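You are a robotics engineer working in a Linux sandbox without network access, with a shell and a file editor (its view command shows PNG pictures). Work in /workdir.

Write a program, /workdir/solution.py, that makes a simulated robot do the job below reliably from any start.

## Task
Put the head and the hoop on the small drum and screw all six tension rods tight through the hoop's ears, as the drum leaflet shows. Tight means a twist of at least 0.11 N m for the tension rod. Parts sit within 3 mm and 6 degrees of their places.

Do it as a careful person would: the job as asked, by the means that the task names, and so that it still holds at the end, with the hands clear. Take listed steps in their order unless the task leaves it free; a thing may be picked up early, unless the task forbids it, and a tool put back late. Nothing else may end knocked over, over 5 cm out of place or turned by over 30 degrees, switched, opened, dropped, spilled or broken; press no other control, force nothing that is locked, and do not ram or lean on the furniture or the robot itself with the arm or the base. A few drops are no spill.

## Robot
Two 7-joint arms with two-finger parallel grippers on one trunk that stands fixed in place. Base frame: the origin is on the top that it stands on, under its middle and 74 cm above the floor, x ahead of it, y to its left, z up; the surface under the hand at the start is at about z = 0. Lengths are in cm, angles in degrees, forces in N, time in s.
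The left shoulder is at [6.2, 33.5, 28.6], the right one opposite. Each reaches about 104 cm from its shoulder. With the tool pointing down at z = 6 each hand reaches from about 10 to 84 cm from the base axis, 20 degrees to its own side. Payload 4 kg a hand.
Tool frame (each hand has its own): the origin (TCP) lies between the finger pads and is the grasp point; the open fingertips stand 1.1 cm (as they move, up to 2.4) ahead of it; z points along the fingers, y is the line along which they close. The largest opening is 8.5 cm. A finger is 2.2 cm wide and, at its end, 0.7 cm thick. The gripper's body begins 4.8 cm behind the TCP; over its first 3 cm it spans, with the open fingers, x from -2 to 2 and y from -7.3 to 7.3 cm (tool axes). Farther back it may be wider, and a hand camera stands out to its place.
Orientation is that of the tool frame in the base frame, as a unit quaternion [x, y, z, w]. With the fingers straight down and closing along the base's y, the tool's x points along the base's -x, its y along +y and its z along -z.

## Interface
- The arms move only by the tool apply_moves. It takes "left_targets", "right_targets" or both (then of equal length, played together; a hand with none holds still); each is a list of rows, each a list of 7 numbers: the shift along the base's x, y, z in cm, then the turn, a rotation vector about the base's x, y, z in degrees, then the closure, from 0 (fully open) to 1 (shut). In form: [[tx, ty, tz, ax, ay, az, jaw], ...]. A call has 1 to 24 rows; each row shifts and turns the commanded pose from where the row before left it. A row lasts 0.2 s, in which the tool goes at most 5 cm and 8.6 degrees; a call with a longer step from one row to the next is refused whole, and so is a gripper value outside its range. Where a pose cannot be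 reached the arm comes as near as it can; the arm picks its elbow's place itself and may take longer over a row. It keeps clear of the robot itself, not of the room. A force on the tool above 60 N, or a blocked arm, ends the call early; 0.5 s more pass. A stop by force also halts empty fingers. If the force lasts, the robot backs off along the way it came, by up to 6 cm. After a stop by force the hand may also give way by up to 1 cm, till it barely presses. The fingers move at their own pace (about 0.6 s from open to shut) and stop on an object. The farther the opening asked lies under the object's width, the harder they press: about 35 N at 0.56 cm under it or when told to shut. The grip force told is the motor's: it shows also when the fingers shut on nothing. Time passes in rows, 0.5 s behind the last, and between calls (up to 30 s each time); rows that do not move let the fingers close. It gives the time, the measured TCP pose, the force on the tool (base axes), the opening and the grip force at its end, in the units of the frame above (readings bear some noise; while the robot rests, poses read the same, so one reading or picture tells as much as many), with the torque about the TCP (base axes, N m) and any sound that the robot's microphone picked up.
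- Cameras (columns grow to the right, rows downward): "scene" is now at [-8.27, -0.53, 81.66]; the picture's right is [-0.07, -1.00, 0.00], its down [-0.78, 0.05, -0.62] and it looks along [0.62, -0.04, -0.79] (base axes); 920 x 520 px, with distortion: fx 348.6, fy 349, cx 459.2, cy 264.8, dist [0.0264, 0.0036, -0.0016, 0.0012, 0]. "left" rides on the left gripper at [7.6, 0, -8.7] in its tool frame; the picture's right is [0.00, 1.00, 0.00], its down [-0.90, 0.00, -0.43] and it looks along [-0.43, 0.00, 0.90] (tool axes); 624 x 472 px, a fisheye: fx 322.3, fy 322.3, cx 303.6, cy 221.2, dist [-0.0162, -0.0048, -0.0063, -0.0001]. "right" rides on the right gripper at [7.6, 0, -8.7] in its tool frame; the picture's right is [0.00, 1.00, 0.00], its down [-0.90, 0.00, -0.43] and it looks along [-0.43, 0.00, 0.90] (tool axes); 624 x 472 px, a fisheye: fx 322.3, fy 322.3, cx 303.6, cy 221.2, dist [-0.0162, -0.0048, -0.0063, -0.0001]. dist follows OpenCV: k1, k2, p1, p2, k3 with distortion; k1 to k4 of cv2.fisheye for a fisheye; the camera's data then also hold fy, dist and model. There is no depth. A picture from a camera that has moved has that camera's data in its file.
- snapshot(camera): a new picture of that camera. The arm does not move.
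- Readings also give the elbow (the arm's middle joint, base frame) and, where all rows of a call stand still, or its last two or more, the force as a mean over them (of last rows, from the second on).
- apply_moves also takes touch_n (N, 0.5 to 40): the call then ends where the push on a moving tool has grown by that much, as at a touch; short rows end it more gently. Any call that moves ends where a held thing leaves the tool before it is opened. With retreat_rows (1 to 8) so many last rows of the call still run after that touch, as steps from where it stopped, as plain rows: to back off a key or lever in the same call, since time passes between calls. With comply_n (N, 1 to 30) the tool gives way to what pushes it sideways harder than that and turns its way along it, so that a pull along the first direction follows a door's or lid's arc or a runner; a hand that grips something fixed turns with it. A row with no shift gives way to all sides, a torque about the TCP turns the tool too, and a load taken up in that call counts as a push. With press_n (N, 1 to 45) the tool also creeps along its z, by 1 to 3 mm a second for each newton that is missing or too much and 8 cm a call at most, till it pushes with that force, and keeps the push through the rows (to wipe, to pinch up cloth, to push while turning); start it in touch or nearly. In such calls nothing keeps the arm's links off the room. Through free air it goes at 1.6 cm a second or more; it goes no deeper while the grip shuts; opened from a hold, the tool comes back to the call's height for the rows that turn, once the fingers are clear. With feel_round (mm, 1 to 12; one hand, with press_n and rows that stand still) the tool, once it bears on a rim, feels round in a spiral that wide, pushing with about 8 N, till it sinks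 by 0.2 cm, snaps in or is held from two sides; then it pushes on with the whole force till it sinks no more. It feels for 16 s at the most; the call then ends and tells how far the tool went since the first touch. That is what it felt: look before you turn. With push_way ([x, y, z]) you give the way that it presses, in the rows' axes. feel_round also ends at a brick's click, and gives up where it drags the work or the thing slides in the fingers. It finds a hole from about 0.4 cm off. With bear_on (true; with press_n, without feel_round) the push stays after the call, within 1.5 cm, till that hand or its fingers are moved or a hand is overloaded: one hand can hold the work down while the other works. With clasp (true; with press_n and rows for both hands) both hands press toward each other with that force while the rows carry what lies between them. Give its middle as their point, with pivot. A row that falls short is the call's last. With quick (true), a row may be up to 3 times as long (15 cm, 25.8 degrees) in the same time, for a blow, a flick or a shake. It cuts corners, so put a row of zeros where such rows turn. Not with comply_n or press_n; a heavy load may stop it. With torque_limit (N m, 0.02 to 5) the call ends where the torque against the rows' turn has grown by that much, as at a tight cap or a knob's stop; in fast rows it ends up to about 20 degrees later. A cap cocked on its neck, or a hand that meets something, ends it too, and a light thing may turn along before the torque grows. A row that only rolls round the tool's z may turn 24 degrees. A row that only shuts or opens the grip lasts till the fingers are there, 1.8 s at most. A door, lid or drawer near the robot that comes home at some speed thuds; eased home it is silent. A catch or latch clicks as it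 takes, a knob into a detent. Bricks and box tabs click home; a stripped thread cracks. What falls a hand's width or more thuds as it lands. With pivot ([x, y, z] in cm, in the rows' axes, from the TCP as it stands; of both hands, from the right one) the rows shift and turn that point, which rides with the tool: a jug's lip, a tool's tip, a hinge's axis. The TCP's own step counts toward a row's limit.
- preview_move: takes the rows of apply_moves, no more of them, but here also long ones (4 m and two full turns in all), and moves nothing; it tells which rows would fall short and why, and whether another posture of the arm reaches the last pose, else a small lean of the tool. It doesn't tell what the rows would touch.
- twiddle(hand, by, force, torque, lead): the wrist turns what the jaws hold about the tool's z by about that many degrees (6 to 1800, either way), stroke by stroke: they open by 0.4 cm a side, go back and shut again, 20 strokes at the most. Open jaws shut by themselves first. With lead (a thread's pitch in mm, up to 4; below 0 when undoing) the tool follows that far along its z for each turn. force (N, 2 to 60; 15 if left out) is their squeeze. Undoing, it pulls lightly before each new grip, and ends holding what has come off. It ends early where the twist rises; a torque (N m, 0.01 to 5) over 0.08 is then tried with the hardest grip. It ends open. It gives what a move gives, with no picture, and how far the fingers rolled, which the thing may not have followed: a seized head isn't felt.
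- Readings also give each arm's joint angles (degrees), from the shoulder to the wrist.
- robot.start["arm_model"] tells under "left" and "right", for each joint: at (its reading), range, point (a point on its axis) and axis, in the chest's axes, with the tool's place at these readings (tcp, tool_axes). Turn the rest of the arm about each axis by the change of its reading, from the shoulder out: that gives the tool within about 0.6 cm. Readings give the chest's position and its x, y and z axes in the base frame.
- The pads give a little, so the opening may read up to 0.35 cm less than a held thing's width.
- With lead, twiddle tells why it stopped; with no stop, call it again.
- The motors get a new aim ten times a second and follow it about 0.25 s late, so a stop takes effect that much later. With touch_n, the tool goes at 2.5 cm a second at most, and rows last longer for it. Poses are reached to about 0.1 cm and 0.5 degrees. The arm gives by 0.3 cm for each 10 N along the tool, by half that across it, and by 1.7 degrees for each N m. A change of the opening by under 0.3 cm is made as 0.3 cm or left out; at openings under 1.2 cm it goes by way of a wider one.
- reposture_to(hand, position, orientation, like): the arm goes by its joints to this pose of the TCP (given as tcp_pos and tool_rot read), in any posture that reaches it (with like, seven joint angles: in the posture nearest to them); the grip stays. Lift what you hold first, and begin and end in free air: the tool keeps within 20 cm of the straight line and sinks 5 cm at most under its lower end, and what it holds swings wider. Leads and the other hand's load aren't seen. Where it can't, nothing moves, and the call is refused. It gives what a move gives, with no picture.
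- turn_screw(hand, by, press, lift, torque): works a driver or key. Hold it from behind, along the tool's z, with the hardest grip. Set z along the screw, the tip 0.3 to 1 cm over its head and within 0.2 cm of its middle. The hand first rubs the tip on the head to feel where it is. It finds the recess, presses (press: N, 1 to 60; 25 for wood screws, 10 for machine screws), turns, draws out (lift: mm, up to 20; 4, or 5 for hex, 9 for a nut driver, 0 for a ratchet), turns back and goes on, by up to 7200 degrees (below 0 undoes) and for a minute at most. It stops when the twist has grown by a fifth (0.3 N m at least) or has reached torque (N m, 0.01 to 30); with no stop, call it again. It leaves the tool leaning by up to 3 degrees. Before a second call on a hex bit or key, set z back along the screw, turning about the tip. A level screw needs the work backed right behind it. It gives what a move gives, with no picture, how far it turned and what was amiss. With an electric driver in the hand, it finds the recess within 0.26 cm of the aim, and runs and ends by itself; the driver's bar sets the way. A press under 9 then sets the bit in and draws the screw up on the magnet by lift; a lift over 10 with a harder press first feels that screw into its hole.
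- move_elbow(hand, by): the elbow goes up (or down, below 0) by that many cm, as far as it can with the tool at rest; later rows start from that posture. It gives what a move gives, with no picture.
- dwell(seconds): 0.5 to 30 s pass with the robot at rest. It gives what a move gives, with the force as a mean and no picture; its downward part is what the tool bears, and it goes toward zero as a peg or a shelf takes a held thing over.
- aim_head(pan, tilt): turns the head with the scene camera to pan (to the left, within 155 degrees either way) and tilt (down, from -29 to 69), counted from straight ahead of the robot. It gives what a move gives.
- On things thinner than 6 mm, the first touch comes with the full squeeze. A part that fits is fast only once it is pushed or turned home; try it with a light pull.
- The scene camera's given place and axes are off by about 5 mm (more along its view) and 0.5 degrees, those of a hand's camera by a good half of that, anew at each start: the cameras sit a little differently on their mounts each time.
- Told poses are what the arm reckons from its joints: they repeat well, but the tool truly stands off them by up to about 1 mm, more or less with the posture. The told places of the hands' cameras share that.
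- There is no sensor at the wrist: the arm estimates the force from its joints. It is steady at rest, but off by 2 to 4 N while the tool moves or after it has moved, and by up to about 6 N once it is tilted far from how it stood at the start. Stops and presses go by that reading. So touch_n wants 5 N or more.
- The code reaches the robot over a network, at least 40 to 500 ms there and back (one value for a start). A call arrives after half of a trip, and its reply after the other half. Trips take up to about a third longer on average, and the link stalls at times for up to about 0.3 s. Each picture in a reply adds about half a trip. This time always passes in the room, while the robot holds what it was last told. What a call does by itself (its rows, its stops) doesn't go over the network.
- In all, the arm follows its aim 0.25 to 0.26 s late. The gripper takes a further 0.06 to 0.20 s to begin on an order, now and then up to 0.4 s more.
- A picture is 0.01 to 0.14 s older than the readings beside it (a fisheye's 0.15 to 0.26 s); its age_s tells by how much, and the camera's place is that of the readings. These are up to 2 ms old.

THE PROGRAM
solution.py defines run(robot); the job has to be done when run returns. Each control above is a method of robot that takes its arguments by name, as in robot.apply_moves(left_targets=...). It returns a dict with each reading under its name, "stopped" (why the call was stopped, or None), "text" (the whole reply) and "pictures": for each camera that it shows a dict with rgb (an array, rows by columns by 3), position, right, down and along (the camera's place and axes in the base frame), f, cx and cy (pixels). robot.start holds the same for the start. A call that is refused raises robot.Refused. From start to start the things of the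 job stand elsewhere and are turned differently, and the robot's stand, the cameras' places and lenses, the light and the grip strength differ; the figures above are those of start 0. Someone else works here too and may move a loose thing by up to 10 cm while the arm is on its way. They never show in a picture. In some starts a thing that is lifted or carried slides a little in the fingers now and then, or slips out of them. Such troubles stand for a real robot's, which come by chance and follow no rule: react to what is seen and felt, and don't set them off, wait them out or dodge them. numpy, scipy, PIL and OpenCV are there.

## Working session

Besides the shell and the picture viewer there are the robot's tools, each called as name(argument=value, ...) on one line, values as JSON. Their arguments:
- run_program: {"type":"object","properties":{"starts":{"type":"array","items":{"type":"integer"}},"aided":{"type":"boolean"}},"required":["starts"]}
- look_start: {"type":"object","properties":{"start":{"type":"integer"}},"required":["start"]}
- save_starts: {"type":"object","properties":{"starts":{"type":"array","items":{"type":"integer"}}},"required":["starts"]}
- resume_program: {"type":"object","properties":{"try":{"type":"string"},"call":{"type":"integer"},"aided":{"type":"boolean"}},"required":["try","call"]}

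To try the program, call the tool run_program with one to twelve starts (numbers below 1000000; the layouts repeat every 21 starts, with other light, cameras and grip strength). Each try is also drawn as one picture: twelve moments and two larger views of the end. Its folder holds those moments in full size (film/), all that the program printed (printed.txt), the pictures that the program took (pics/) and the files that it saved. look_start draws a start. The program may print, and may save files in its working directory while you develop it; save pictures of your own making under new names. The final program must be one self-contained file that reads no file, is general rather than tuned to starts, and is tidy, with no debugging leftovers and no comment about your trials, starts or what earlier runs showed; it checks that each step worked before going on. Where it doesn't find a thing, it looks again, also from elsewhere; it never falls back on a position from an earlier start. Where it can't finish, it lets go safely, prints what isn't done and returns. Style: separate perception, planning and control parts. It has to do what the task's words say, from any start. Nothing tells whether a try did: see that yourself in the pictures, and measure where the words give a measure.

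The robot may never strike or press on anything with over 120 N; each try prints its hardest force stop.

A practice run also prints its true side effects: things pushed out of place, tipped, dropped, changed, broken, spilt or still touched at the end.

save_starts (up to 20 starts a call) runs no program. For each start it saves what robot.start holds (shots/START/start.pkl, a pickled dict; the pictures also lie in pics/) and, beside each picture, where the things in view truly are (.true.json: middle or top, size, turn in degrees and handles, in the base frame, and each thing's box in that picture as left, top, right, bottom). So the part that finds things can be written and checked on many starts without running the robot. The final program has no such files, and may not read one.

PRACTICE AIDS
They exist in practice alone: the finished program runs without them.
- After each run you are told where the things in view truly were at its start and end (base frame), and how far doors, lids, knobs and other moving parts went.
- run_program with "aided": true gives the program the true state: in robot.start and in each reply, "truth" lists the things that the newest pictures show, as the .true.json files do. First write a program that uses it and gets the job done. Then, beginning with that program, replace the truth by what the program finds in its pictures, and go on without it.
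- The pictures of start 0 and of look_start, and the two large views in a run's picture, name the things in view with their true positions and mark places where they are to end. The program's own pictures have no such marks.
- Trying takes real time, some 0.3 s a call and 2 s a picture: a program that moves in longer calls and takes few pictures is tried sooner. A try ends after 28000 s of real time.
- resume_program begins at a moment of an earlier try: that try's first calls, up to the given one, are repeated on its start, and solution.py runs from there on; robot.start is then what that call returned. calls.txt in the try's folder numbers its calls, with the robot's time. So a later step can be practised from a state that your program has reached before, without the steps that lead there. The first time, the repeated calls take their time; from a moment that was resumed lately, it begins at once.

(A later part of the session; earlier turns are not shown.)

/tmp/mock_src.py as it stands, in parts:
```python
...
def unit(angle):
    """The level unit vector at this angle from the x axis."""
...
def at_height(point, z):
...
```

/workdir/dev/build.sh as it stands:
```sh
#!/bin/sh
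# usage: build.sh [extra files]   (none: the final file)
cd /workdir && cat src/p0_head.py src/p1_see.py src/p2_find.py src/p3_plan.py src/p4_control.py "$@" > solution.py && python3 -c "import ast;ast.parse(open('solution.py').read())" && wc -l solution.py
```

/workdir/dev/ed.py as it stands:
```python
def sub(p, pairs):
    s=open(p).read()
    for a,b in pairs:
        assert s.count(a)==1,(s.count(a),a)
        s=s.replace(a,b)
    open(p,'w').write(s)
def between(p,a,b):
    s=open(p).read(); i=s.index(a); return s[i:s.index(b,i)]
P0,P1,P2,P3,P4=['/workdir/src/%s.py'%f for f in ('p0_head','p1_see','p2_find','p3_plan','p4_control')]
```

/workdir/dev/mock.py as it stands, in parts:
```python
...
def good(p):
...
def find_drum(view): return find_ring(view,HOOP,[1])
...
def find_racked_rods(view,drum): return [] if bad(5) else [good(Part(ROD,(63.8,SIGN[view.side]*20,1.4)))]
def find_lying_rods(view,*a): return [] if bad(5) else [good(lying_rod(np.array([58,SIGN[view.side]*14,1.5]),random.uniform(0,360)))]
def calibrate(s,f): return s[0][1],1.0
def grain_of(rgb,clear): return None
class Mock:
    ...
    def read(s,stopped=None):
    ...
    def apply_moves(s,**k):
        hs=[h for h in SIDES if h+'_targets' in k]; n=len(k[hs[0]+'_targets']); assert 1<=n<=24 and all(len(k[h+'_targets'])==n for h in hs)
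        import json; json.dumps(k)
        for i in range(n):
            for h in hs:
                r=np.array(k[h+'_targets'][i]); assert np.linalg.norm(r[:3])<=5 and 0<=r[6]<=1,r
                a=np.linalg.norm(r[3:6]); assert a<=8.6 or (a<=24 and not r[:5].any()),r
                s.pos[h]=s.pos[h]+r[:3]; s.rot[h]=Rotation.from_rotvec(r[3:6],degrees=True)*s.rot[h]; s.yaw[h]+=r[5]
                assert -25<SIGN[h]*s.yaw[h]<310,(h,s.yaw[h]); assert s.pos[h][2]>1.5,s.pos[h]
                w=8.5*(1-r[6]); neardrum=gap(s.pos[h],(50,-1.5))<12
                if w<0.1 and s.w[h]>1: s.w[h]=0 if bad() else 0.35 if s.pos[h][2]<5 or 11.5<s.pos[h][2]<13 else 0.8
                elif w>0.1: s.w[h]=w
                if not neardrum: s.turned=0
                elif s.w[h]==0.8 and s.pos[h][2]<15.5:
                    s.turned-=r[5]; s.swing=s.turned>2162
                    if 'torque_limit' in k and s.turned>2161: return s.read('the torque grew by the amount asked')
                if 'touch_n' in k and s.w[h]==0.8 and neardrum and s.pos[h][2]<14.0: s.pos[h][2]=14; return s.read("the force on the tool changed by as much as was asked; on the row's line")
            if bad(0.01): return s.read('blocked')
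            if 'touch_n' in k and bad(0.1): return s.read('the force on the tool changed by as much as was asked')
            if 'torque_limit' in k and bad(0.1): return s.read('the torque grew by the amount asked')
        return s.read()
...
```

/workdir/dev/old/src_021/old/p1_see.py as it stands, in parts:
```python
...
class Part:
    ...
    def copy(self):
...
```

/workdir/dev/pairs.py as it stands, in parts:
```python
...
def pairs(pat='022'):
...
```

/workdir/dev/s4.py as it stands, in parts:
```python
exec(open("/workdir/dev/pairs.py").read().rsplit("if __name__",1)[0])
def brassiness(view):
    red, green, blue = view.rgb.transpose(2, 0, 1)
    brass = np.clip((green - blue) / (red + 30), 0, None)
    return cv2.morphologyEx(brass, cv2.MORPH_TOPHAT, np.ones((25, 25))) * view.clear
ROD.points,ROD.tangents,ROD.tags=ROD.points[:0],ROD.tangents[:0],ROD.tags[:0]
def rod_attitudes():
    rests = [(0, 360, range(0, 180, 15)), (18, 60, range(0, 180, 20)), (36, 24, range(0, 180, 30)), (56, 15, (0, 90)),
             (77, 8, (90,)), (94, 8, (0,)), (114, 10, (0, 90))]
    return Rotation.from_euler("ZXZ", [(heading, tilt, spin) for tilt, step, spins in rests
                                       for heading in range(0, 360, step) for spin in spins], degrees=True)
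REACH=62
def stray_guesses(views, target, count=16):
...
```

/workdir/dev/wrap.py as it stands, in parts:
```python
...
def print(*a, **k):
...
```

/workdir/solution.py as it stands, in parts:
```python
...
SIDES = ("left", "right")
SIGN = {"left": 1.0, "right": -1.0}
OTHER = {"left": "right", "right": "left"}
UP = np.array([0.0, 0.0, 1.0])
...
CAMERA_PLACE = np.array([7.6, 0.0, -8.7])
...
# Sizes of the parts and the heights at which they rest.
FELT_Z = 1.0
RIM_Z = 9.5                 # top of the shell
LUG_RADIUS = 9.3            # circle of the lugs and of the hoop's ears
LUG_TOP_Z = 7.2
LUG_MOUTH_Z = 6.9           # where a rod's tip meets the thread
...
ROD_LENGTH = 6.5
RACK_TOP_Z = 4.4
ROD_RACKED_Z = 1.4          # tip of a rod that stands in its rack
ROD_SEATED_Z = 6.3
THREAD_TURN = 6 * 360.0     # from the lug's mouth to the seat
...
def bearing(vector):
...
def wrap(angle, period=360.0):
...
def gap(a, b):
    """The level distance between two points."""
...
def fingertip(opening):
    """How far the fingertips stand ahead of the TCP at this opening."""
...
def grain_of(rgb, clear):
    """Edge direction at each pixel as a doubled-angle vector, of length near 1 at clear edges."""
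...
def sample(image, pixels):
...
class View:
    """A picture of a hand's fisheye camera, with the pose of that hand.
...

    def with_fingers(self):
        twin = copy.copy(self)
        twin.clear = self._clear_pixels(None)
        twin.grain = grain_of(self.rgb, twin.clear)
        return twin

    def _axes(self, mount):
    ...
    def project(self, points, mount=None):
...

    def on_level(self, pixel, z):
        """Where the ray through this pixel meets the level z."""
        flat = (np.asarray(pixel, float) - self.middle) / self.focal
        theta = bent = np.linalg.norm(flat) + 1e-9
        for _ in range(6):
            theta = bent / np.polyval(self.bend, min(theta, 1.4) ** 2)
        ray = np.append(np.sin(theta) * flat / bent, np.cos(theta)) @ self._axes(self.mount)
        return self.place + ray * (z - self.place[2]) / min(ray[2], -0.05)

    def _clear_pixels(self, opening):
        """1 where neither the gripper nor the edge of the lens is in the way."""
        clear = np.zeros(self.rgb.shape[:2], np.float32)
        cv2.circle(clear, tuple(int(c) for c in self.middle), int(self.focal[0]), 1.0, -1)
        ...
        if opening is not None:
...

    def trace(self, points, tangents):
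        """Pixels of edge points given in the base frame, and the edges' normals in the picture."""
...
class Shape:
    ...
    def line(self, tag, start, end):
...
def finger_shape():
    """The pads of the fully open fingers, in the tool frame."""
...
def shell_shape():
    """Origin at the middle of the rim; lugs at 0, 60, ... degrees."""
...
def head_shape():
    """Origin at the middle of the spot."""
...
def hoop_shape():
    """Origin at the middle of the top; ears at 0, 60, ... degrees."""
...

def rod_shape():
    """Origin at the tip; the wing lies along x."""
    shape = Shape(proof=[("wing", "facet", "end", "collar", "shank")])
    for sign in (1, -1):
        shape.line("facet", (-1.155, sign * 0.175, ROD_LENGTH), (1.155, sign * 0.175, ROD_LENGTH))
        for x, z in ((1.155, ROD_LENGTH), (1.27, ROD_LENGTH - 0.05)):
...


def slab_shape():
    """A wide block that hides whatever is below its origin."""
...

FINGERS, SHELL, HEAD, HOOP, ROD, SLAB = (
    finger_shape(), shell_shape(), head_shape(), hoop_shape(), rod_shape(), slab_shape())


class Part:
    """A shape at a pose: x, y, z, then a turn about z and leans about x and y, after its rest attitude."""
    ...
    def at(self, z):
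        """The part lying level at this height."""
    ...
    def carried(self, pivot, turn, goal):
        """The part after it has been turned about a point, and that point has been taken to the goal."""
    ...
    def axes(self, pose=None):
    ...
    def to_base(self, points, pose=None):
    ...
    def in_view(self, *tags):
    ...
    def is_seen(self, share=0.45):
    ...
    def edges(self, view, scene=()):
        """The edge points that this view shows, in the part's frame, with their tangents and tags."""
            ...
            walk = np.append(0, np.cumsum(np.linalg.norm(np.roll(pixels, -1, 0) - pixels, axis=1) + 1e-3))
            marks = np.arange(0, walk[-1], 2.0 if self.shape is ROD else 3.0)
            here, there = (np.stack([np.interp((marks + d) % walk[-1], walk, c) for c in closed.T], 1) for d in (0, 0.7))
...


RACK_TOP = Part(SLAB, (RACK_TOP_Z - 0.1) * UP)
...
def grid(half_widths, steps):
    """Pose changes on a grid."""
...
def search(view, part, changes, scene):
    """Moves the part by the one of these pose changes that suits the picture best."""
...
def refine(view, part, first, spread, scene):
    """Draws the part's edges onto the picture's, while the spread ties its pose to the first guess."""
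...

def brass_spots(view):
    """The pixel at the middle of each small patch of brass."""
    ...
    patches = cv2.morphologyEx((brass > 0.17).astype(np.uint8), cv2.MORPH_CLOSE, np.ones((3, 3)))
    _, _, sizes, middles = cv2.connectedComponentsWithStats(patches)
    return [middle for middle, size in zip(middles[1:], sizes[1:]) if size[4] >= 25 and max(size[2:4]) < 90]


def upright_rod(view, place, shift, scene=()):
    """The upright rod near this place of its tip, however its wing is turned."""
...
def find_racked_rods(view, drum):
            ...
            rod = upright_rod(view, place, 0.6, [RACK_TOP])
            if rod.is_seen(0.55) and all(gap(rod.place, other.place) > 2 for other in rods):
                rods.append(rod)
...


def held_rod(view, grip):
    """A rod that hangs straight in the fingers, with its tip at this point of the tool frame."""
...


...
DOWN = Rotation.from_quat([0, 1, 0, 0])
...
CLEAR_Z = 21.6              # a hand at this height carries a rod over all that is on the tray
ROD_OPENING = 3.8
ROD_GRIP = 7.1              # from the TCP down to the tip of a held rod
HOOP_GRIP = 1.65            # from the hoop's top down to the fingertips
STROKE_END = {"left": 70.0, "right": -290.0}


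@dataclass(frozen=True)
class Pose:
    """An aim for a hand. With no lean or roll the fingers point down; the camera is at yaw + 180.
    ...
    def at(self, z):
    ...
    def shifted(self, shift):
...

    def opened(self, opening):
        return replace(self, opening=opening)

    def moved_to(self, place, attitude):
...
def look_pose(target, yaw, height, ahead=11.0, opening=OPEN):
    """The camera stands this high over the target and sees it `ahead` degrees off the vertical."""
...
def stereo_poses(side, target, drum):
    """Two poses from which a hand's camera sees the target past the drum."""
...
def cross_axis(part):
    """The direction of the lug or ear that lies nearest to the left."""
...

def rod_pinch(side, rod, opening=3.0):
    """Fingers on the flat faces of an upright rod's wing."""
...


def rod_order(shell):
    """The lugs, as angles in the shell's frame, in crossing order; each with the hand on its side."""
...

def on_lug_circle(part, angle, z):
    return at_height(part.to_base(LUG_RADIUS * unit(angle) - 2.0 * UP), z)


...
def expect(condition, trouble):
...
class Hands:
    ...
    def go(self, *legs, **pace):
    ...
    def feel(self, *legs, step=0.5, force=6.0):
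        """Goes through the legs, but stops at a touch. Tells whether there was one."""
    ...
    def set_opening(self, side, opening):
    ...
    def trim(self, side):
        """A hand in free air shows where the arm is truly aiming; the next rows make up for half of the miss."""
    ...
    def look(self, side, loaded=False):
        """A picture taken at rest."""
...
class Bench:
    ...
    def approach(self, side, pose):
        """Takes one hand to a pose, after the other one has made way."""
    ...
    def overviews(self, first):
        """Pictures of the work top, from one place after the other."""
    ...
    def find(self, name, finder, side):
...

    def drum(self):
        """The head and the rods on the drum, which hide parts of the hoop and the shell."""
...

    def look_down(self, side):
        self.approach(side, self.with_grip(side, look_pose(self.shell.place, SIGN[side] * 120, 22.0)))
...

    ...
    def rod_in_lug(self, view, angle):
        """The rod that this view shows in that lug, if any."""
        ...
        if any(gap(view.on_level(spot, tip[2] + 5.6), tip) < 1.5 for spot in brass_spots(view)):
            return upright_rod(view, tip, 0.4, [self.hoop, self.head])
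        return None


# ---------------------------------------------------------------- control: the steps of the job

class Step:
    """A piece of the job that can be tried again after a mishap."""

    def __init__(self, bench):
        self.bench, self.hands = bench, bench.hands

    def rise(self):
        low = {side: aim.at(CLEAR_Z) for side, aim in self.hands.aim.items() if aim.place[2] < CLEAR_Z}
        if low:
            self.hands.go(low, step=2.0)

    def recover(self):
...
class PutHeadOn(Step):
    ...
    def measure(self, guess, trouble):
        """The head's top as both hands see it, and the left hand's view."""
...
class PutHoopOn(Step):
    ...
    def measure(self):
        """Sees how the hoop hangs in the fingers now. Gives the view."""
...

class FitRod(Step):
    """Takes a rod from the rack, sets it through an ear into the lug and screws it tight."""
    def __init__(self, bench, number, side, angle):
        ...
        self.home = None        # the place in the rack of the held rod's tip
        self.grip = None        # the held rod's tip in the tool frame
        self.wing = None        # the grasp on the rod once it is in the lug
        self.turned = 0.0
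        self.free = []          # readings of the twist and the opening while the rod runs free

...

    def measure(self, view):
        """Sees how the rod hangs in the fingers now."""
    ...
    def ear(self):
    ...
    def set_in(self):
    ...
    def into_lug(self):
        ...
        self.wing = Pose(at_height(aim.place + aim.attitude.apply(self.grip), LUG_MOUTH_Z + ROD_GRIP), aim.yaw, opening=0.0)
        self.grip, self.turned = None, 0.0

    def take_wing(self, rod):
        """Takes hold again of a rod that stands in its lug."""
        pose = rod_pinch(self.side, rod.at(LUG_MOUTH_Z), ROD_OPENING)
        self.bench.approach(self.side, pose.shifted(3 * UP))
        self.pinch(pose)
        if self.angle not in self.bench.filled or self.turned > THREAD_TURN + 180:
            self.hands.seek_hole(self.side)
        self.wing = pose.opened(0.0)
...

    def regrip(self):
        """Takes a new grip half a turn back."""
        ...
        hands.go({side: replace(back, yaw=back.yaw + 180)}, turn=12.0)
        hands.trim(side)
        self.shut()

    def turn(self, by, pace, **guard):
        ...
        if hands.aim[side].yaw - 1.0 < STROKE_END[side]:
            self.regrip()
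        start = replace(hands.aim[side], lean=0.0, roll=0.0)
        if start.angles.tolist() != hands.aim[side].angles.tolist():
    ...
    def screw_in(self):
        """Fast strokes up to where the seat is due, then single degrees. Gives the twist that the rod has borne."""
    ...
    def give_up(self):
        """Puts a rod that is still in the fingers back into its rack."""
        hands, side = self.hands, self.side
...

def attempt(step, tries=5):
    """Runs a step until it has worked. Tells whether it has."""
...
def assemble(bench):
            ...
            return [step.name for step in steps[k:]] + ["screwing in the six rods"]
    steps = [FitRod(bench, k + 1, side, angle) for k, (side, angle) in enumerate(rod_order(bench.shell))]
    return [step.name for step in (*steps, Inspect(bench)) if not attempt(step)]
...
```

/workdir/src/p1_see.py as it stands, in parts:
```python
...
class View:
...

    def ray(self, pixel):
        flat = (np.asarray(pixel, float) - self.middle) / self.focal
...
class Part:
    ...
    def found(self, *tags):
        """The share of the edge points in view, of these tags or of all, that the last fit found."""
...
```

View /workdir/start0/pics/000_scene.png

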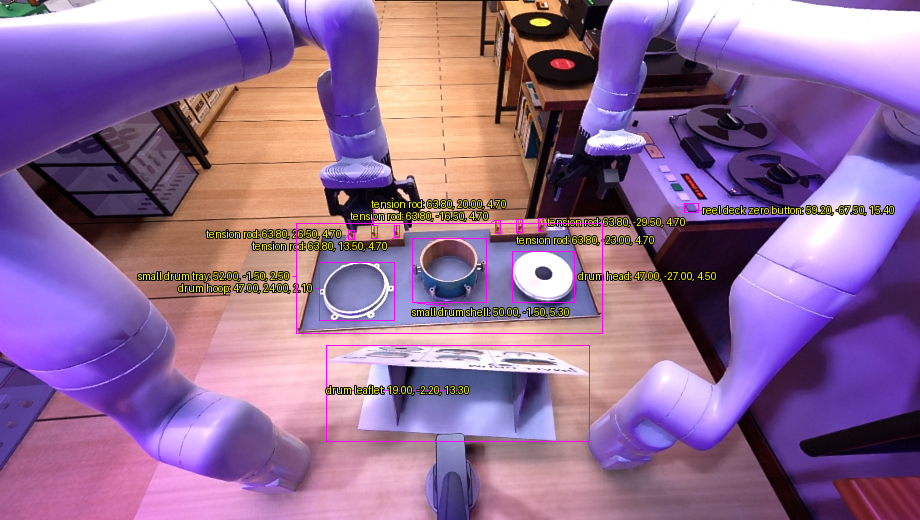

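```bash
cd /workdir; cp dev/old/final_021.py solution.py; rm -rf dev/old/src_pre23; cp -r src dev/old/src_pre23; cat > /tmp/e1.py <<'E'
exec(open('/workdir/dev/ed.py').read())
sub(P0,[('''FELT_Z = 1.0
''','''FELT_Z = 1.0
TRAY = np.array([[-14.5, -39.0], [18.5, 39.0]])     # its corners, from the shell
'''),
('''ROD_RACKED_Z = 1.4''','''ROD_RACKED_Z = 1.4'''),
])
sub(P1,[('''    def with_fingers(self):
        twin = copy.copy(self)
        twin.clear = self._clear_pixels(None)
        twin.grain = grain_of(self.rgb, twin.clear)
        return twin
''','''    def _masked(self, clear):
        twin = copy.copy(self)
        twin.clear, twin.grain = clear, grain_of(self.rgb, clear)
        return twin

    def with_fingers(self):
        return self._masked(self._clear_pixels(None))

    def without(self, rods):
        """The view with the brass of these rods masked out, however their wings are turned."""
        clear = self.clear.copy()
        for rod in rods:
            ends = rod.to_base(np.outer((3.5, 6.0), UP))
            width = 3.4 * self.focal[0] / np.linalg.norm(ends[1] - self.place)
            cv2.line(clear, *map(tuple, np.round(self.project(ends)).astype(int).tolist()), 0.0, int(width) + 1)
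        return self._masked(clear)
'''),
(between(P1,'    def ray(self','    def _clear_pixels'),'''    def on_level(self, pixel, z):
        """Where the ray through this pixel meets the level z."""
        flat = (np.asarray(pixel, float) - self.middle) / self.focal
        theta = bent = np.linalg.norm(flat) + 1e-9
        for _ in range(6):
            theta = bent / np.polyval(self.bend, min(theta, 1.4) ** 2)
        ray = np.append(np.sin(theta) * flat / bent, np.cos(theta)) @ self._axes(self.mount)
        return self.place + ray * (z - self.place[2]) / min(ray[2], -0.05)

'''),
('''def rod_shape():
    """Origin at the tip; the wing lies along x."""''','''def rod_shape(upright):
    """Origin at the tip; the wing lies along x. An upright rod also shows the edges on top of its wing."""'''),
('''    for sign in (1, -1):
        shape.line("facet"''','''    for sign in (1, -1) if upright else ():
        shape.line("facet"'''),
('''FINGERS, SHELL, HEAD, HOOP, ROD, SLAB = (
    finger_shape(), shell_shape(), head_shape(), hoop_shape(), rod_shape(), slab_shape())
''','''FINGERS, SHELL, HEAD, HOOP, SLAB = finger_shape(), shell_shape(), head_shape(), hoop_shape(), slab_shape()
ROD, STRAY_ROD = rod_shape(upright=True), rod_shape(upright=False)
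'''),
('2.0 if self.shape is ROD else 3.0','3.0 if self.shape is SHELL else 2.0'),
])
sub(P2,[(between(P2,'def brass_spots','    _, _, sizes'),'''def brassiness(view):
    """How much each pixel stands out as brass; over 1 it clearly does."""
    red, green, blue = view.rgb.transpose(2, 0, 1)
    brass = np.clip((green - blue) / (red + 30), 0, None)
    return cv2.morphologyEx(brass, cv2.MORPH_TOPHAT, np.ones((25, 25))) * view.clear / 0.17


def brass_spots(view):
    """The pixel at the middle of each small patch of brass."""
    patches = cv2.morphologyEx((brassiness(view) > 1).astype(np.uint8), cv2.MORPH_CLOSE, np.ones((3, 3)))
'''),
('rod.is_seen(0.55) and all(gap','rod.is_seen(0.62) and all(gap'),
('''def held_rod(view''','''def surely_racked(views, drum):
    """The racked rods on whose places two views agree."""
    rods = [rod for view in views for rod in find_racked_rods(view, drum)]
    return [rod for rod in rods if sum(gap(rod.place, other.place) < 0.5 for other in rods) > 1]


def loose_brass(views, drum):
    """Places on the drum and on the tray where these views show brass; what is seen most steeply comes first."""
    sightings = []
    for view in views:
        for spot in brass_spots(view):
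            high, low = view.on_level(spot, 12.0), view.on_level(spot, 2.5)
            offset = (low - drum.place)[:2]
            if gap(high, drum.place) < 12.5:
                sightings.append((gap(high, view.place), high))
            if gap(low, drum.place) > 8 and (TRAY[0] < offset).all() and (offset < TRAY[1]).all():
                sightings.append((gap(low, view.place) + 5, low))
    places = []
    for _, place in sorted(sightings, key=lambda sighting: sighting[0]):
        if all(np.linalg.norm(place - other) > 4 for other in places):
            places.append(place)
    return places


def rod_attitudes():
    """The ways in which a rod stands, leans, lies on its wing's edge, lies flat, or is propped up by its tip."""
    rests = [(0, 360, range(0, 180, 15)), (18, 60, range(0, 180, 20)), (36, 24, range(0, 180, 30)),
             (56, 15, (0, 90)), (77, 8, (90,)), (94, 8, (0,)), (114, 10, (0, 90))]
    return Rotation.from_euler("ZXZ", [(heading, tilt, spin) for tilt, step, spins in rests
                                       for heading in range(0, 360, step) for spin in spins], degrees=True)


def stray_guesses(views, target, half=62):
    """For each attitude of a rod, the place near the target that suits all views best, with its votes."""
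    shifts = grid([4.5, 4.5, 2.8], [0.12, 0.12, 0.25])
    window = np.dstack(np.meshgrid(*[np.arange(-150, 151)] * 2))
    patches, corners = [], []
    for view in views:
        brass = cv2.GaussianBlur(cv2.dilate(np.minimum(brassiness(view), 1), np.ones((7, 7))), (0, 0), 1.5)
        grain, middle = cv2.GaussianBlur(view.grain, (0, 0), 1.0), view.project(target)
        patches.append(sample(np.dstack([grain * (0.3 + 0.7 * brass[..., None]), grain * 0.7]), window + middle))
        corners.append((view.project(target + shifts) - middle + 150 - half).astype(np.float32).reshape(77, -1, 2))
    for attitude in rod_attitudes():
        rod, votes = Part(STRAY_ROD, target - attitude.apply(ROD_WAIST), rest=attitude.as_matrix()), 0
        for view, patch, corner in zip(views, patches, corners):
            points, tangents, tags = rod.edges(view.unmasked)
            pixels, normals = view.trace(rod.to_base(points), tangents @ rod.axes().T)
            column, row = np.clip(np.round(pixels - view.project(target) + half), 0, 2 * half).astype(int).T
            stamp, layer = np.zeros((2 * half + 1, 2 * half + 1, 4), np.float32), 2 * (tags == "shank")
            stamp[row, column, layer] = normals[:, 0] ** 2 - normals[:, 1] ** 2
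            stamp[row, column, layer + 1] = 2 * normals[:, 0] * normals[:, 1]
            votes = votes + sample(cv2.matchTemplate(patch, stamp, cv2.TM_CCORR), corner).ravel() - 0.1 * len(points)
        rod.pose[:3] += shifts[votes.argmax()]
        yield votes.max(), rod


def find_stray_rod(views, target):
    """The rod, in any attitude, that two views show near the target."""
    def polish(rod):
        waist, turns = rod.axes() @ ROD_WAIST, grid([0, 0, 0, 6, 6, 6], [1, 1, 1, 3.0, 3.0, 3.0])
        turns[:, :3] = waist - Rotation.from_euler("zxy", turns[:, 3:], degrees=True).apply(waist)
        for changes in (turns, grid([0.2, 0.2, 0.4, 0, 0, 0], [0.1, 0.1, 0.2, 1, 1, 1])):
            search(views, rod, changes, ())
        refine(views, rod, rod.pose.copy(), np.array([1.0, 1.0, 1.0, 4.0, 4.0, 4.0]), ())
        return search(views, rod, np.zeros((1, 6)), ()) - 0.2 * rod.in_view()

    guesses = sorted(stray_guesses(views, target), key=lambda guess: -guess[0])
    return max((rod for _, rod in guesses[:16]), key=polish)


def held_rod(view'''),
])
E
echo
```

```text
(no output)
```

```bash
cd /workdir; python3 - <<'E'
s=open('/tmp/e1.py').read()
a=s.index('def stray_guesses'); b=s.index("def held_rod(view'''),\n])")
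s=s[:a]+'''def stray_guesses(views, target, known):
    """For each attitude of a rod, the place near the target at which its outline gets most votes from all views."""
    ticks, half, wide = np.arange(-4.5, 4.6, 0.12), 62, 150
    shifts = np.stack(np.meshgrid(ticks, ticks, np.arange(-2.75, 2.8, 0.25)), -1)
    patches, corners = [], []
    for view in (view.without(known) for view in views):
        brass = cv2.GaussianBlur(cv2.dilate(np.minimum(brassiness(view), 1), np.ones((7, 7))), (0, 0), 1.5)
        grain, middle = cv2.GaussianBlur(view.grain, (0, 0), 1.0), view.project(target)
        window = middle + np.dstack(np.meshgrid(*[np.arange(-wide, wide + 1)] * 2))
        patches.append(sample(np.dstack([grain * (0.3 + 0.7 * brass[..., None]), grain * 0.7]), window))
        corners.append((view.project(target + shifts) - middle + wide - half).astype(np.float32))
    for attitude in rod_attitudes():
        rod, votes = Part(STRAY_ROD, target - attitude.apply(ROD_WAIST * UP), rest=attitude.as_matrix()), 0
        for view, patch, corner in zip(views, patches, corners):
            points, tangents, tags = rod.edges(view)
            pixels, normals = view.trace(rod.to_base(points), tangents @ rod.axes().T)
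            column, row = np.clip(np.round(pixels - view.project(target) + half), 0, 2 * half).astype(int).T
            stamp, layer = np.zeros((2 * half + 1, 2 * half + 1, 4), np.float32), 2 * (tags == "shank")
            stamp[row, column, layer] = normals[:, 0] ** 2 - normals[:, 1] ** 2
            stamp[row, column, layer + 1] = 2 * normals[:, 0] * normals[:, 1]
            votes = votes + sample(cv2.matchTemplate(patch, stamp, cv2.TM_CCORR), corner) - 0.1 * len(points)
        rod.pose[:3] += shifts.reshape(-1, 3)[votes.argmax()]
        yield votes.max(), rod


def polish(views, rod):
    """Fits a rod of any attitude closely. Gives its score."""
    waist, turns = rod.axes() @ (ROD_WAIST * UP), grid([0, 0, 0, 6, 6, 6], [1, 1, 1, 3.0, 3.0, 3.0])
    turns[:, :3] = waist - Rotation.from_euler("zxy", turns[:, 3:], degrees=True).apply(waist)
    for changes in (turns, grid([0.2, 0.2, 0.4, 0, 0, 0], [0.1, 0.1, 0.2, 1, 1, 1])):
        search(views, rod, changes, ())
    refine(views, rod, rod.pose.copy(), np.array([1.0, 1.0, 1.0, 4.0, 4.0, 4.0]), ())
    return search(views, rod, np.zeros((1, 6)), ()) - 0.2 * rod.in_view()


def find_stray_rod(views, target, known):
    """The rod, other than the known ones, that two views show near the target, however it stands or lies."""
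    guesses = sorted(stray_guesses(views, target, known), key=lambda guess: -guess[0])
    return max((rod for _, rod in guesses[:16]), key=partial(polish, [view.without(known) for view in views]))


'''+s[b:]
s=s.replace("""('''ROD_RACKED_Z = 1.4''','''ROD_RACKED_Z = 1.4'''),""","""('''RACK_TOP_Z = 4.4''','''ROD_WAIST = 4.0             # from its tip to the middle of its stem
RACK_TOP_Z = 4.4'''),""")
exec(s)
E
cat > dev/s5.py <<'E'
exec(open("/workdir/dev/pairs.py").read().rsplit("if __name__",1)[0])
import random; random.seed(1)
for k,(vs,c,t,h) in enumerate(pairs()):
    target=at_height(c+random.uniform(0,2.5)*unit(random.uniform(0,360)),2.5 if c[2]<7 else 12.0)
    if k%2!=int(sys.argv[1]): continue
    known=[Part(ROD,np.array(u['centre'],float)-3.3*UP) for v in vs for u in v.truth if 'rod' in u['name'] and u['tilt']<2 and abs(u['centre'][2]-4.7)<.2]
    t0=time.time(); r=find_stray_rod(vs,target,known)
    print(k,t['tilt'],c.round(1),'| %.0f %s f%.2f n%d %.0fs'%(r.lean,(r.to_base(3.25*UP)-c).round(1),r.found(),r.in_view(),time.time()-t0),flush=True)
E
export OMP_NUM_THREADS=1; (python3 dev/s5.py 0 > /tmp/o0 2>&1 & python3 dev/s5.py 1 > /tmp/o1 2>&1; wait); cat /tmp/o0 /tmp/o1 | sort -n
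```

```text
0 94 [ 39.6 -14.5   1.6] | 98 [0.1 0.  0.3] f0.83 n264 16s
1 77 [55.  12.8  2. ] | 76 [0.1 0.1 0.1] f0.81 n227 16s
2 0 [56.   0.4 12.9] | 0 [0.  0.1 0.1] f0.88 n188 16s
3 94 [ 39.6 -14.5   1.6] | 99 [0.  0.  0.3] f0.81 n258 16s
4 0 [43.5 -3.6 12.9] | 0 [0.  0.1 0. ] f0.78 n149 15s
5 117 [ 60.5 -29.6   3.7] | 118 [-0.1 -0.1 -0. ] f0.65 n216 16s
6 77 [55.  12.8  2. ] | 75 [0.1 0.1 0.1] f0.76 n227 15s
7 0 [56.   0.4 12.9] | 0 [0.1 0.1 0.1] f0.91 n188 15s
8 0 [41.9  3.2 10.2] | 3 [ 0.1  0.  -0.1] f0.80 n129 16s
9 94 [ 51.6 -16.5  10.3] | 95 [-0.   0.1  0. ] f0.87 n248 17s
10 35 [50.3 -1.7  9.8] | 36 [-0.  0. -0.] f0.78 n162 16s
11 94 [ 51.6 -16.5  10.3] | 95 [0.  0.1 0.2] f0.83 n259 17s
12 0 [ 41.9 -16.1  10.2] | 2 [ 0.1  0.1 -0.2] f0.74 n117 16s
13 38 [ 58.1 -16.6   9.9] | 36 [-0.2  0.  -0.4] f0.74 n166 17s
14 35 [50.3 -1.7  9.8] | 37 [-0.1  0.  -0. ] f0.66 n166 14s
15 0 [58.1 -6.8 10.2] | 1 [-0.1  0.1  0.1] f0.75 n151 17s
16 94 [48.7  1.4  1.6] | 98 [-0. -0.  0.] f0.68 n262 16s
17 94 [53.8 -2.2  1.6] | 92 [-0.   0.   0.1] f0.58 n260 18s
18 34 [50.3 17.8  9.8] | 32 [0.1 0.  0. ] f0.76 n161 18s
19 34 [57.7 13.7  9.8] | 33 [ 0.  -0.   0.1] f0.71 n203 16s
20 94 [53.8 -2.2  1.6] | 98 [-0.   0.   0.1] f0.53 n267 17s
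21 34 [42.   3.5  9.8] | 40 [ 0.1  0.1 -0. ] f0.53 n185 18s
22 112 [ 68.6 -22.1   1.6] | 109 [-0.1  0.2 -0.7] f0.63 n246 19s
23 34 [50.4 17.8  9.8] | 33 [-0.   0.  -0.1] f0.73 n178 19s
24 34 [57.7 13.6  9.8] | 33 [-0.   0.1  0.1] f0.70 n203 19s
25 37 [41.2 12.7 10.2] | 35 [ 0.  -0.1 -0. ] f0.72 n196 19s
26 94 [ 50.  -21.1   1.6] | 95 [ 0.  -0.1  0.2] f0.79 n253 19s
27 94 [55.5 11.1  1.6] | 99 [-0.1  0.1 -0.4] f0.51 n261 20s
28 94 [ 50.  -21.1   1.6] | 100 [-0.1 -0.1  0. ] f0.68 n256 19s
29 25 [ 52.8 -11.    9.8] | 25 [ 0.   0.  -0.1] f0.74 n174 19s
30 94 [55.5 11.1  1.6] | 92 [-0.   0.  -0.1] f0.64 n271 19s
31 39 [36.7 -1.1 10. ] | 36 [-0.1  0.1 -0.2] f0.64 n180 18s
32 0 [45.   2.8 10. ] | 1 [-0.   0.1 -0. ] f0.87 n141 15s
33 0 [ 36.9 -11.1  10.2] | 6 [0.1 0.1 0.1] f0.78 n134 17s
34 38 [ 53.1 -11.8   9.9] | 114 [-0.6  1.1 -0.7] f0.42 n192 17s
35 0 [45.   2.8 10. ] | 1 [ 0.  0. -0.] f0.82 n143 18s
36 34 [36.7 -2.1  9.8] | 33 [-0.  -0.  -0.2] f0.73 n191 19s
37 94 [ 39.8 -14.7   1.6] | 98 [-0.2  0.1  0.2] f0.78 n268 20s
38 94 [ 44.  -12.1   1.6] | 92 [-0.1  0.1  0. ] f0.87 n278 17s
39 78 [ 66.2 -38.7   1.7] | 109 [-0.1 -0.2  1.5] f0.49 n274 18s
40 94 [63.9  8.8  1.6] | 97 [ 0.  -0.   0.2] f0.69 n242 17s
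```

```bash
cd /workdir; cat > /tmp/e2.py <<'E'
exec(open('/workdir/dev/ed.py').read())
sub(P3,[('''HOOP_GRIP = 1.65''','''SHANK_GRIP = 1.2            # from the tip of a lying rod to where it is pinched
HOOP_GRIP = 1.65'''),
('''STROKE_END = {"left": 70.0, "right": -290.0}
''','''STROKE_END = {"left": 70.0, "right": -290.0}
# Balls that fill out a hand's body and camera, in the tool frame: x, y, z and radius.
HAND_BALLS = np.array([[0, 2.3, -6.5, 2.4], [0, -2.3, -6.5, 2.4], [0, 0, -11.0, 4.2], [*CAMERA_PLACE, 2.2]])
'''),
('''    def opened(self''','''    def backed(self, distance):
        return self.shifted(self.attitude.apply(-distance * UP))

    def opened(self'''),
(between(P3,'def rod_pinch','def on_lug_circle'),'''def rod_pinch(side, rod, opening=3.0, yaw=180.0):
    """Fingers on the flat faces of a rod's wing, in that one of the two ways which is nearer to this yaw."""
    near, axes = Pose(np.zeros(3), SIGN[side] * yaw, opening=opening), rod.axes()
    if axes[:, 0] @ unit(near.yaw) < 0:
        axes = axes * [-1, -1, 1]
    return near.moved_to(rod.to_base(ROD_GRIP * UP), Rotation.from_matrix(axes) * DOWN)


def shank_pinches(side, rod):
    """Fingertips on either side of a lying rod's shank, with the camera over its tip; upright first, then leaning."""
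    heading = wrap(bearing(rod.axes()[:, 2]) - SIGN[side] * 145)
    yaw = float(np.clip(heading, -150, 150))
    poses = [Pose(np.zeros(3), SIGN[side] * 145 + yaw, lean, roll, opening=2.0 + abs(heading - yaw) / 25)
             for roll in (0, 12, -12) for lean in (0, 12, 24)]
    return [pose.shifted(rod.to_base(SHANK_GRIP * UP)).backed(fingertip(0)) for pose in poses]


def room_for(pose, drum):
    """How far a hand in this pose keeps from the drum, from the work top and from what stands before the tray."""
    centres = pose.place + pose.attitude.apply(HAND_BALLS[:, :3])
    beside = np.linalg.norm((centres - drum.place)[:, :2], axis=1) - (LUG_RADIUS + 1.4)
    above = centres[:, 2] - (ROD_SEATED_Z + ROD_LENGTH)
    from_drum = np.hypot(np.maximum(beside, 0), np.maximum(above, 0))
    from_front = centres[:, 0] - (drum.place[0] + TRAY[0, 0] - 4.0)
    return float((np.min([from_drum, from_front, centres[:, 2] - RACK_TOP_Z], axis=0) - HAND_BALLS[:, 3]).min())


def handover(giver, pinch, rod, drum):
    """Over the drum, one hand offers the wing of a rod that it has by the shank. Gives its pose and the other's."""
    shank, to_tool = rod.to_base(SHANK_GRIP * UP), pinch.attitude.inv()
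    grip, axis = to_tool.apply([shank - pinch.place, rod.axes()[:, 2]]) * [1, 0, 1]
    squaring = Rotation.align_vectors([axis], [to_tool.apply(rod.axes()[:, 2])])[0]
    meeting = at_height(drum.place, 17.0) + [0, SIGN[giver] * 2, 0]
    offer = Pose(meeting, SIGN[giver] * 270, lean=bearing([-axis[2], axis[0]]) / 2, opening=0.0)
    offered = rod.carried(shank, offer.attitude * squaring * to_tool, meeting)
    return offer.shifted(-offer.attitude.apply(grip)), rod_pinch(OTHER[giver], offered, ROD_OPENING, 200.0)


def nearer_side(place, drum):
    return "left" if place[1] > drum.place[1] else "right"


def next_lug(side, shell, filled):
    """As an angle in the shell's frame. A hand leaves the near lugs, which both hands reach, for the last."""
    first = cross_axis(shell) - shell.yaw - 90 + SIGN[side] * 90
    angles = (round(first + SIGN[side] * turn) % 360 for turn in (0, -60, 60, 120, 180, 240))
    return next(angle for angle in angles if angle not in filled)


'''),
])
sub(P4,[(between(P4,'    def drum(self):','    def look_down'),'''    def fitted_rods(self):
        return [Part(ROD, on_lug_circle(self.hoop, angle, ROD_SEATED_Z), cross_axis(self.shell)) for angle in self.filled]

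    def drum(self):
        """The head and the rods on the drum, which hide parts of the hoop and the shell."""
        return [self.head, *self.fitted_rods()]

'''),
('''            return upright_rod(view, tip, 0.4, [self.hoop, self.head])
        return None
''','''            return upright_rod(view, tip, 0.4, [self.hoop, self.head])
        return None

    def find_stray(self, side):
        """A rod that is neither in its rack nor screwed into a lug, if there is one to be seen."""
        views = [self.look_down(side), *self.overviews(side)]
        known = surely_racked(views, self.shell) + self.fitted_rods()
        for place in loose_brass([view.without(known) for view in views], self.shell)[:6]:
            side, pair = nearer_side(place, self.shell), []
            for pose in stereo_poses(side, place, self.shell):
                self.approach(side, pose)
                pair.append(self.hands.look(side))
            rod = find_stray_rod(pair, place, known)
            if rod.is_seen(0.5):
                return rod
        return None
'''),
(between(P4,'class FitRod(Step)','    def measure(self, view)'),'''class RodStep(Step):
    """A step in which one hand takes a rod by its wing."""

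    def __init__(self, bench, side):
        super().__init__(bench)
        self.side = side

    def pinch(self, pose):
        """Comes onto a wing and shuts the fingers."""
        hands, side = self.hands, self.side
        hands.go({side: pose.backed(3.0)}, step=2.0)
        expect(not hands.feel({side: pose}, force=10), "the fingers met something")
        self.shut()

    def shut(self):
        self.hands.set_opening(self.side, 0.0)
        expect(0.6 < self.hands.width(self.side) < 1.0, "the fingers have missed the wing")


class FetchStray(RodStep):
    """Takes a fallen rod by its wing. One that lies is picked up by the shank and handed to the other hand."""
    name = "picking up a fallen rod"

    def __init__(self, bench, rod):
        super().__init__(bench, nearer_side(rod.place, bench.shell))
        self.rod, self.giver = rod, self.side
        self.home = None        # where the first hand can let go of the rod

    def run(self):
        if self.rod.lean < 62:
            self.pinch(self.come_near([rod_pinch(self.side, self.rod, yaw=yaw) for yaw in (200.0, 85.0)]))
            self.home = self.hands.aim[self.side]
            self.hands.go({self.side: self.home.backed(4.0)}, step=1.0)
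        else:
            self.take_shank(self.come_near(shank_pinches(self.side, self.rod)))
            self.hand_over()

    def come_near(self, poses):
        """Gives the first of these poses that has room enough, and takes the hand to just before it."""
        pose = max(poses, key=lambda pose: min(room_for(pose, self.bench.shell), 0.5))
        expect(room_for(pose, self.bench.shell) > -1.5, "there is no room for a hand")
        self.bench.approach(self.side, pose.backed(3.0).at(CLEAR_Z))
        expect(not self.hands.feel({self.side: pose.backed(3.0)}, force=10), "the hand met something")
        return pose

    def take_shank(self, pose):
        hands, side = self.hands, self.side
        if hands.feel({side: pose.shifted(UP)}, {side: pose.shifted(-0.9 * UP)}, step=0.3, force=8):
            hands.go({side: hands.aim[side].shifted(0.1 * UP)})
        self.home = hands.aim[side].opened(0.0)
        hands.go({side: self.home})
        expect(0.15 < hands.width(side) < 0.7, "the fingers have missed the shank")
        expect(not hands.feel({side: self.home.shifted(2 * UP)}, force=10), "the rod does not come up")

    def hand_over(self):
        hands, giver = self.hands, self.giver
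        offer, take = handover(giver, self.home, self.rod, self.bench.shell)
        hands.go({giver: hands.aim[giver].at(CLEAR_Z)}, step=1.5)
        hands.go({giver: offer.at(CLEAR_Z)}, {giver: offer}, step=2.0, turn=6.0)
        expect(hands.width(giver) > 0.15, "the rod has slipped")
        self.side = OTHER[giver]
        hands.go({self.side: take.backed(10.0)})
        self.pinch(take)
        hands.set_opening(giver, 2.5)
        self.home = None
        hands.go({giver: hands.aim[giver].backed(5.0)}, step=1.5)

    def recover(self):
        """Lays the rod down again where it was taken."""
        hands, giver = self.hands, self.giver
        if self.side != giver:
            hands.set_opening(self.side, ROD_OPENING)
            hands.go({self.side: hands.aim[self.side].backed(5.0)}, step=1.5)
            self.side = giver
        if self.home is not None:
            self.bench.approach(giver, self.home.at(CLEAR_Z))
            hands.feel({giver: self.home}, force=10)
            self.home = None
        hands.set_opening(giver, 3.0)
        self.rise()


class FitRod(RodStep):
    """Takes a rod from the rack, sets it through an ear into the lug and screws it tight."""

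    def __init__(self, bench, number):
        super().__init__(bench, SIDES[(number - 1) % 2])
        self.name = f"screwing in rod {number}"
        self.number, self.begun = number, False
        self.angle = None       # the lug
        self.home = None        # where the held rod's tip can be set down
        self.grip = None        # the held rod's tip in the tool frame
        self.wing = None        # the grasp on the rod once it is in the lug
        self.turned = 0.0
        self.free = []          # readings of the twist and the opening while the rod runs free

    def run(self):
        rod = self.look_again() if self.begun else None
        self.begun = True
        if rod and self.angle is not None and rod.lean < 10 and gap(rod.place, self.ear()) < 0.8:
            self.take_wing(rod)
        else:
            if rod:
                self.fetch(rod)
            elif self.grip is None:
                self.pick_up()
            self.set_in()
        self.bench.filled.add(self.angle)
        twist = self.screw_in()
        self.rise()
        print(f"Rod {self.number} is tight: it has borne {twist:.2f} N m.")

    def look_again(self):
        """Finds the drum anew. Gives the rod that has been left in this lug or has fallen, if any."""
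        view = self.bench.find_drum(self.side)
        if self.grip is not None:
            return None
        rod = self.angle is not None and self.bench.rod_in_lug(view, self.angle)
        if rod and rod.is_seen(0.55):
            return rod
        self.bench.filled.discard(self.angle)
        return self.bench.find_stray(self.side)

    def note_rod(self, home, reach):
        """The hand has a rod now, which is to go into the next lug on its side."""
        self.home, self.grip, self.turned = home, reach * UP, 0.0
        self.angle = next_lug(self.side, self.bench.shell, self.bench.filled)

    def pick_up(self):
        hands, bench = self.hands, self.bench
        rods = bench.find("rod", partial(find_racked_rods, drum=bench.shell), self.side)
        rod = min(rods, key=lambda rod: gap(rod.place, bench.shell.place + [0, SIGN[self.side] * 12, 0]))
        side = self.side = nearer_side(rod.place, bench.shell)
        bench.approach(side, look_pose(rod.place + ROD_LENGTH * UP, SIGN[side] * 180, 14.0, 15.0, 3.0))
        rod = upright_rod(hands.look(side), rod.place, 0.6, [RACK_TOP])
        expect(rod.is_seen(), "the rod is not where it was seen")
        self.pinch(rod_pinch(side, rod))
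        self.note_rod(rod.place, hands.place(side)[2] - ROD_RACKED_Z)
        hands.go({side: hands.aim[side].shifted(4 * UP)}, step=1.0)

    def fetch(self, rod):
        step = FetchStray(self.bench, rod)
        expect(attempt(step, tries=1), "the fallen rod is not in the hand")
        self.side = step.side
        self.note_rod(at_height(self.bench.shell.place, FELT_Z) + [0, SIGN[self.side] * 15.5, 0], ROD_GRIP)

'''),
('''        self.grip, self.turned = None, 0.0
''','''        self.grip = None
        if gap(self.wing.place, aim.place) > 0.25:
            self.regrip(0.0)
'''),
('''        pose = rod_pinch(self.side, rod.at(LUG_MOUTH_Z), ROD_OPENING)
        self.bench.approach(self.side, pose.shifted(3 * UP))
        self.pinch(pose)
        if self.angle not in self.bench.filled or self.turned > THREAD_TURN + 180:
''','''        rod = Part(ROD, at_height(self.ear(), LUG_MOUTH_Z), bearing(rod.axes()[:, 0]))
        pose = rod_pinch(self.side, rod, ROD_OPENING)
        self.bench.approach(self.side, pose.backed(3.0))
        self.pinch(pose)
        if not 0 < self.turned < THREAD_TURN + 180:
'''),
(between(P4,'    def regrip(self)','        hands.trim(side)\n        self.shut()'),'''    def regrip(self, back):
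        """Takes a new grip in line with the rod, so many degrees back."""
        hands, side = self.hands, self.side
        centred = replace(self.wing, yaw=hands.aim[side].yaw, opening=ROD_OPENING)
        hands.set_opening(side, ROD_OPENING)
        hands.go({side: centred})
        hands.go({side: replace(centred, yaw=centred.yaw + back)}, turn=12.0)
'''),
('            self.regrip()\n','            self.regrip(180.0)\n'),
('"""Puts a rod that is still in the fingers back into its rack."""','"""Sets a rod down that is still in the fingers, into its rack if it came from there."""'),
('def attempt(step, tries=5)','def attempt(step, tries=6)'),
('[FitRod(bench, k + 1, side, angle) for k, (side, angle) in enumerate(rod_order(bench.shell))]','[FitRod(bench, number) for number in range(1, 7)]'),
])
sub('/workdir/dev/mock.py',[(between('/workdir/dev/mock.py','def find_lying_rods','def calibrate'),'''def loose_brass(views,drum): return [np.array([random.uniform(38,66),random.uniform(-30,30),2.5]) for _ in range(random.choice([0,0,1,2]))]
def find_stray_rod(views,target,known):
    a=rod_attitudes(); return good(Part(STRAY_ROD,at_height(target,1.8),rest=a[random.randrange(len(a))].as_matrix()))
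View.without=lambda s,k:s
'''),("assert s.pos[h][2]>1.5","assert s.pos[h][2]>0.5")])
E
python3 /tmp/e2.py && dev/build.sh && cp dev/old/final_021.py solution.py && time python3 dev/mock.py 40 40
```

```text
1711 solution.py
calls 550 Rod 1 is tight: it has borne 0.70 N m.
Rod 2 is tight: it has borne 0.70 N m.
Rod 3 is tight: it has borne 0.70 N m.
Rod 4 is tight: it has borne 0.70 N m.
Rod 5 is tight: it has borne 0.70 N m.
Rod 6 is tight: it has borne 0.70 N m.
The drum is assembled.

20 Trouble while finding the shell: the shell is not where it was seen
Trouble while putting the hoop on: blocked
Trouble while screwing in rod 1: the fingers have missed the wing
Trouble while screwing in rod 1: the fingers have missed the wing
Trouble while screwing in rod 1: the hoop has left its seat
Trouble while picking up a fallen rod: the hand met something
Trouble while screwing in rod 1: the fallen rod is not in the hand
Trouble while picking up a fallen rod: the fingers have missed the shank
Trouble while screwing in rod 1: the fallen rod is not in the hand
Trouble while screwing in rod 1: the fingers have missed the wing
Trouble while screwing in rod 2: the fingers have missed the wing
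Trouble while screwing in rod 2: the hoop has left its seat
Trouble while screwing in rod 2: the drum is not where it was seen
Trouble while screwing in rod 2: blocked
Trouble while screwing in rod 2: blocked
Trouble while screwing in rod 2: blocked
Trouble while screwing in rod 3: the fingers have missed the wing

17 Rod 1 is tight: it has borne 0.70 N m.
16 Rod 3 is tight: it has borne 0.70 N m.
16 Rod 6 is tight: it has borne 0.70 N m.
15 Rod 4 is tight: it has borne 0.70 N m.
15 Rod 5 is tight: it has borne 0.70 N m.
15 The drum is assembled.
14 Rod 2 is tight: it has borne 0.70 N m.
10 Trouble while checking the finished drum: not every rod is to be seen in its lug
8 Trouble while screwing in rod 2: the fingers have missed the wing
7 Trouble while putting the head on: the head has left the hands
6 Trouble while putting the head on: blocked
6 Trouble while screwing in rod 6: the drum is not where it was seen
5 Trouble while finding the shell: the shell is not where it was seen
5 Trouble while putting the hoop on: the hoop has slipped
5 Trouble while screwing in rod 5: blocked
5 Trouble while screwing in rod 4: the fingers have missed the wing
4 Trouble while screwing in rod 6: blocked
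4 Trouble while putting the head on: the head has not come up with the hands
4 Trouble while picking up a fallen rod: there is no room for a hand
4 Trouble while screwing in rod 3: blocked
4 Trouble while screwing in rod 3: the fingers have missed the wing
4 Trouble while picking up a fallen rod: the hand met something
4 Trouble while screwing in rod 5: the fingers have missed the wing
4 Trouble while checking the finished drum: the drum is not where it was seen
3 Trouble while screwing in rod 4: blocked
3 Trouble while putting the head on: the head is not where it was seen
3 Trouble while screwing in rod 2: the fallen rod is not in the hand
3 Trouble while screwing in rod 3: the fallen rod is not in the hand
3 Trouble while screwing in rod 5: the drum is not where it was seen
2 Trouble while screwing in rod 6: the fingers have missed the wing
2 Not done: putting the head on; putting the hoop on; screwing in the six rods
2 Trouble while putting the head on: the shell is not where it was seen
2 Trouble while putting the hoop on: blocked
2 Trouble while putting the hoop on: the hoop does not sit well
2 Trouble while screwing in rod 2: the fingers met something
2 Trouble while putting the head on: the head does not sit well
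2 Trouble while screwing in rod 3: the drum is not where it was seen
2 Trouble while putting the hoop on: the fingers have missed the hoop
2 Trouble while screwing in rod 4: the drum is not where it was seen
1 Trouble while putting the hoop on: the hoop is not where it was seenTraceback (most recent call last):
  File "/workdir/dev/mock.py", line 65, in <module>
    with contextlib.redirect_stdout(out): run(m)
                                          ~~~^^^
  File "/tmp/mock_src.py", line 1708, in run
    undone = assemble(bench)
  File "/tmp/mock_src.py", line 1703, in assemble
    return [step.name for step in (*steps, Inspect(bench)) if not attempt(step)]
                                                                  ~~~~~~~^^^^^^
  File "/tmp/mock_src.py", line 1687, in attempt
    if succeeds(step, step.run):
       ~~~~~~~~^^^^^^^^^^^^^^^^
  File "/tmp/mock_src.py", line 1677, in succeeds
    action()
    ~~~~~~^^
  File "/tmp/mock_src.py", line 1445, in run
    self.fetch(rod)
    ~~~~~~~~~~^^^^^
  File "/tmp/mock_src.py", line 1484, in fetch
    expect(attempt(step, tries=1), "the fallen rod is not in the hand")
           ~~~~~~~^^^^^^^^^^^^^^^
  File "/tmp/mock_src.py", line 1687, in attempt
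    if succeeds(step, step.run):
       ~~~~~~~~^^^^^^^^^^^^^^^^
  File "/tmp/mock_src.py", line 1677, in succeeds
    action()
    ~~~~~~^^
  File "/tmp/mock_src.py", line 1372, in run
    self.pinch(self.come_near([rod_pinch(self.side, self.rod, yaw=yaw) for yaw in (200.0, 85.0)]))
               ~~~~~~~~~~~~~~^^^^^^^^^^^^^^^^^^^^^^^^^^^^^^^^^^^^^^^^^^^^^^^^^^^^^^^^^^^^^^^^^^^^
  File "/tmp/mock_src.py", line 1383, in come_near
    self.bench.approach(self.side, pose.backed(3.0).at(CLEAR_Z))
    ~~~~~~~~~~~~~~~~~~~^^^^^^^^^^^^^^^^^^^^^^^^^^^^^^^^^^^^^^^^^
  File "/tmp/mock_src.py", line 1034, in approach
    self.hands.travel({side: pose})
    ~~~~~~~~~~~~~~~~~^^^^^^^^^^^^^^
  File "/tmp/mock_src.py", line 971, in travel
    self.go(*over_the_top(self.aim, goals))
    ~~~~~~~^^^^^^^^^^^^^^^^^^^^^^^^^^^^^^^^
  File "/tmp/mock_src.py", line 963, in go
    stopped = self.move(*legs, **pace)
  File "/tmp/mock_src.py", line 948, in move
    self.reading = self.robot.apply_moves(**{side + "_targets": plans[side][0] for side in plans}, **options)
                   ~~~~~~~~~~~~~~~~~~~~~~^^^^^^^^^^^^^^^^^^^^^^^^^^^^^^^^^^^^^^^^^^^^^^^^^^^^^^^^^^^^^^^^^^^^
  File "/workdir/dev/mock.py", line 45, in apply_moves
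    a=np.linalg.norm(r[3:6]); assert a<=8.6 or (a<=24 and not r[:5].any()),r
                                     ^^^^^^^^^^^^^^^^^^^^^^^^^^^^^^^^^^^^^
AssertionError: [ 0.21       -0.02        0.          3.1         0.81        8.02
  0.64705882]

real	0m15.899s
user	0m15.773s
sys	0m0.145s
```

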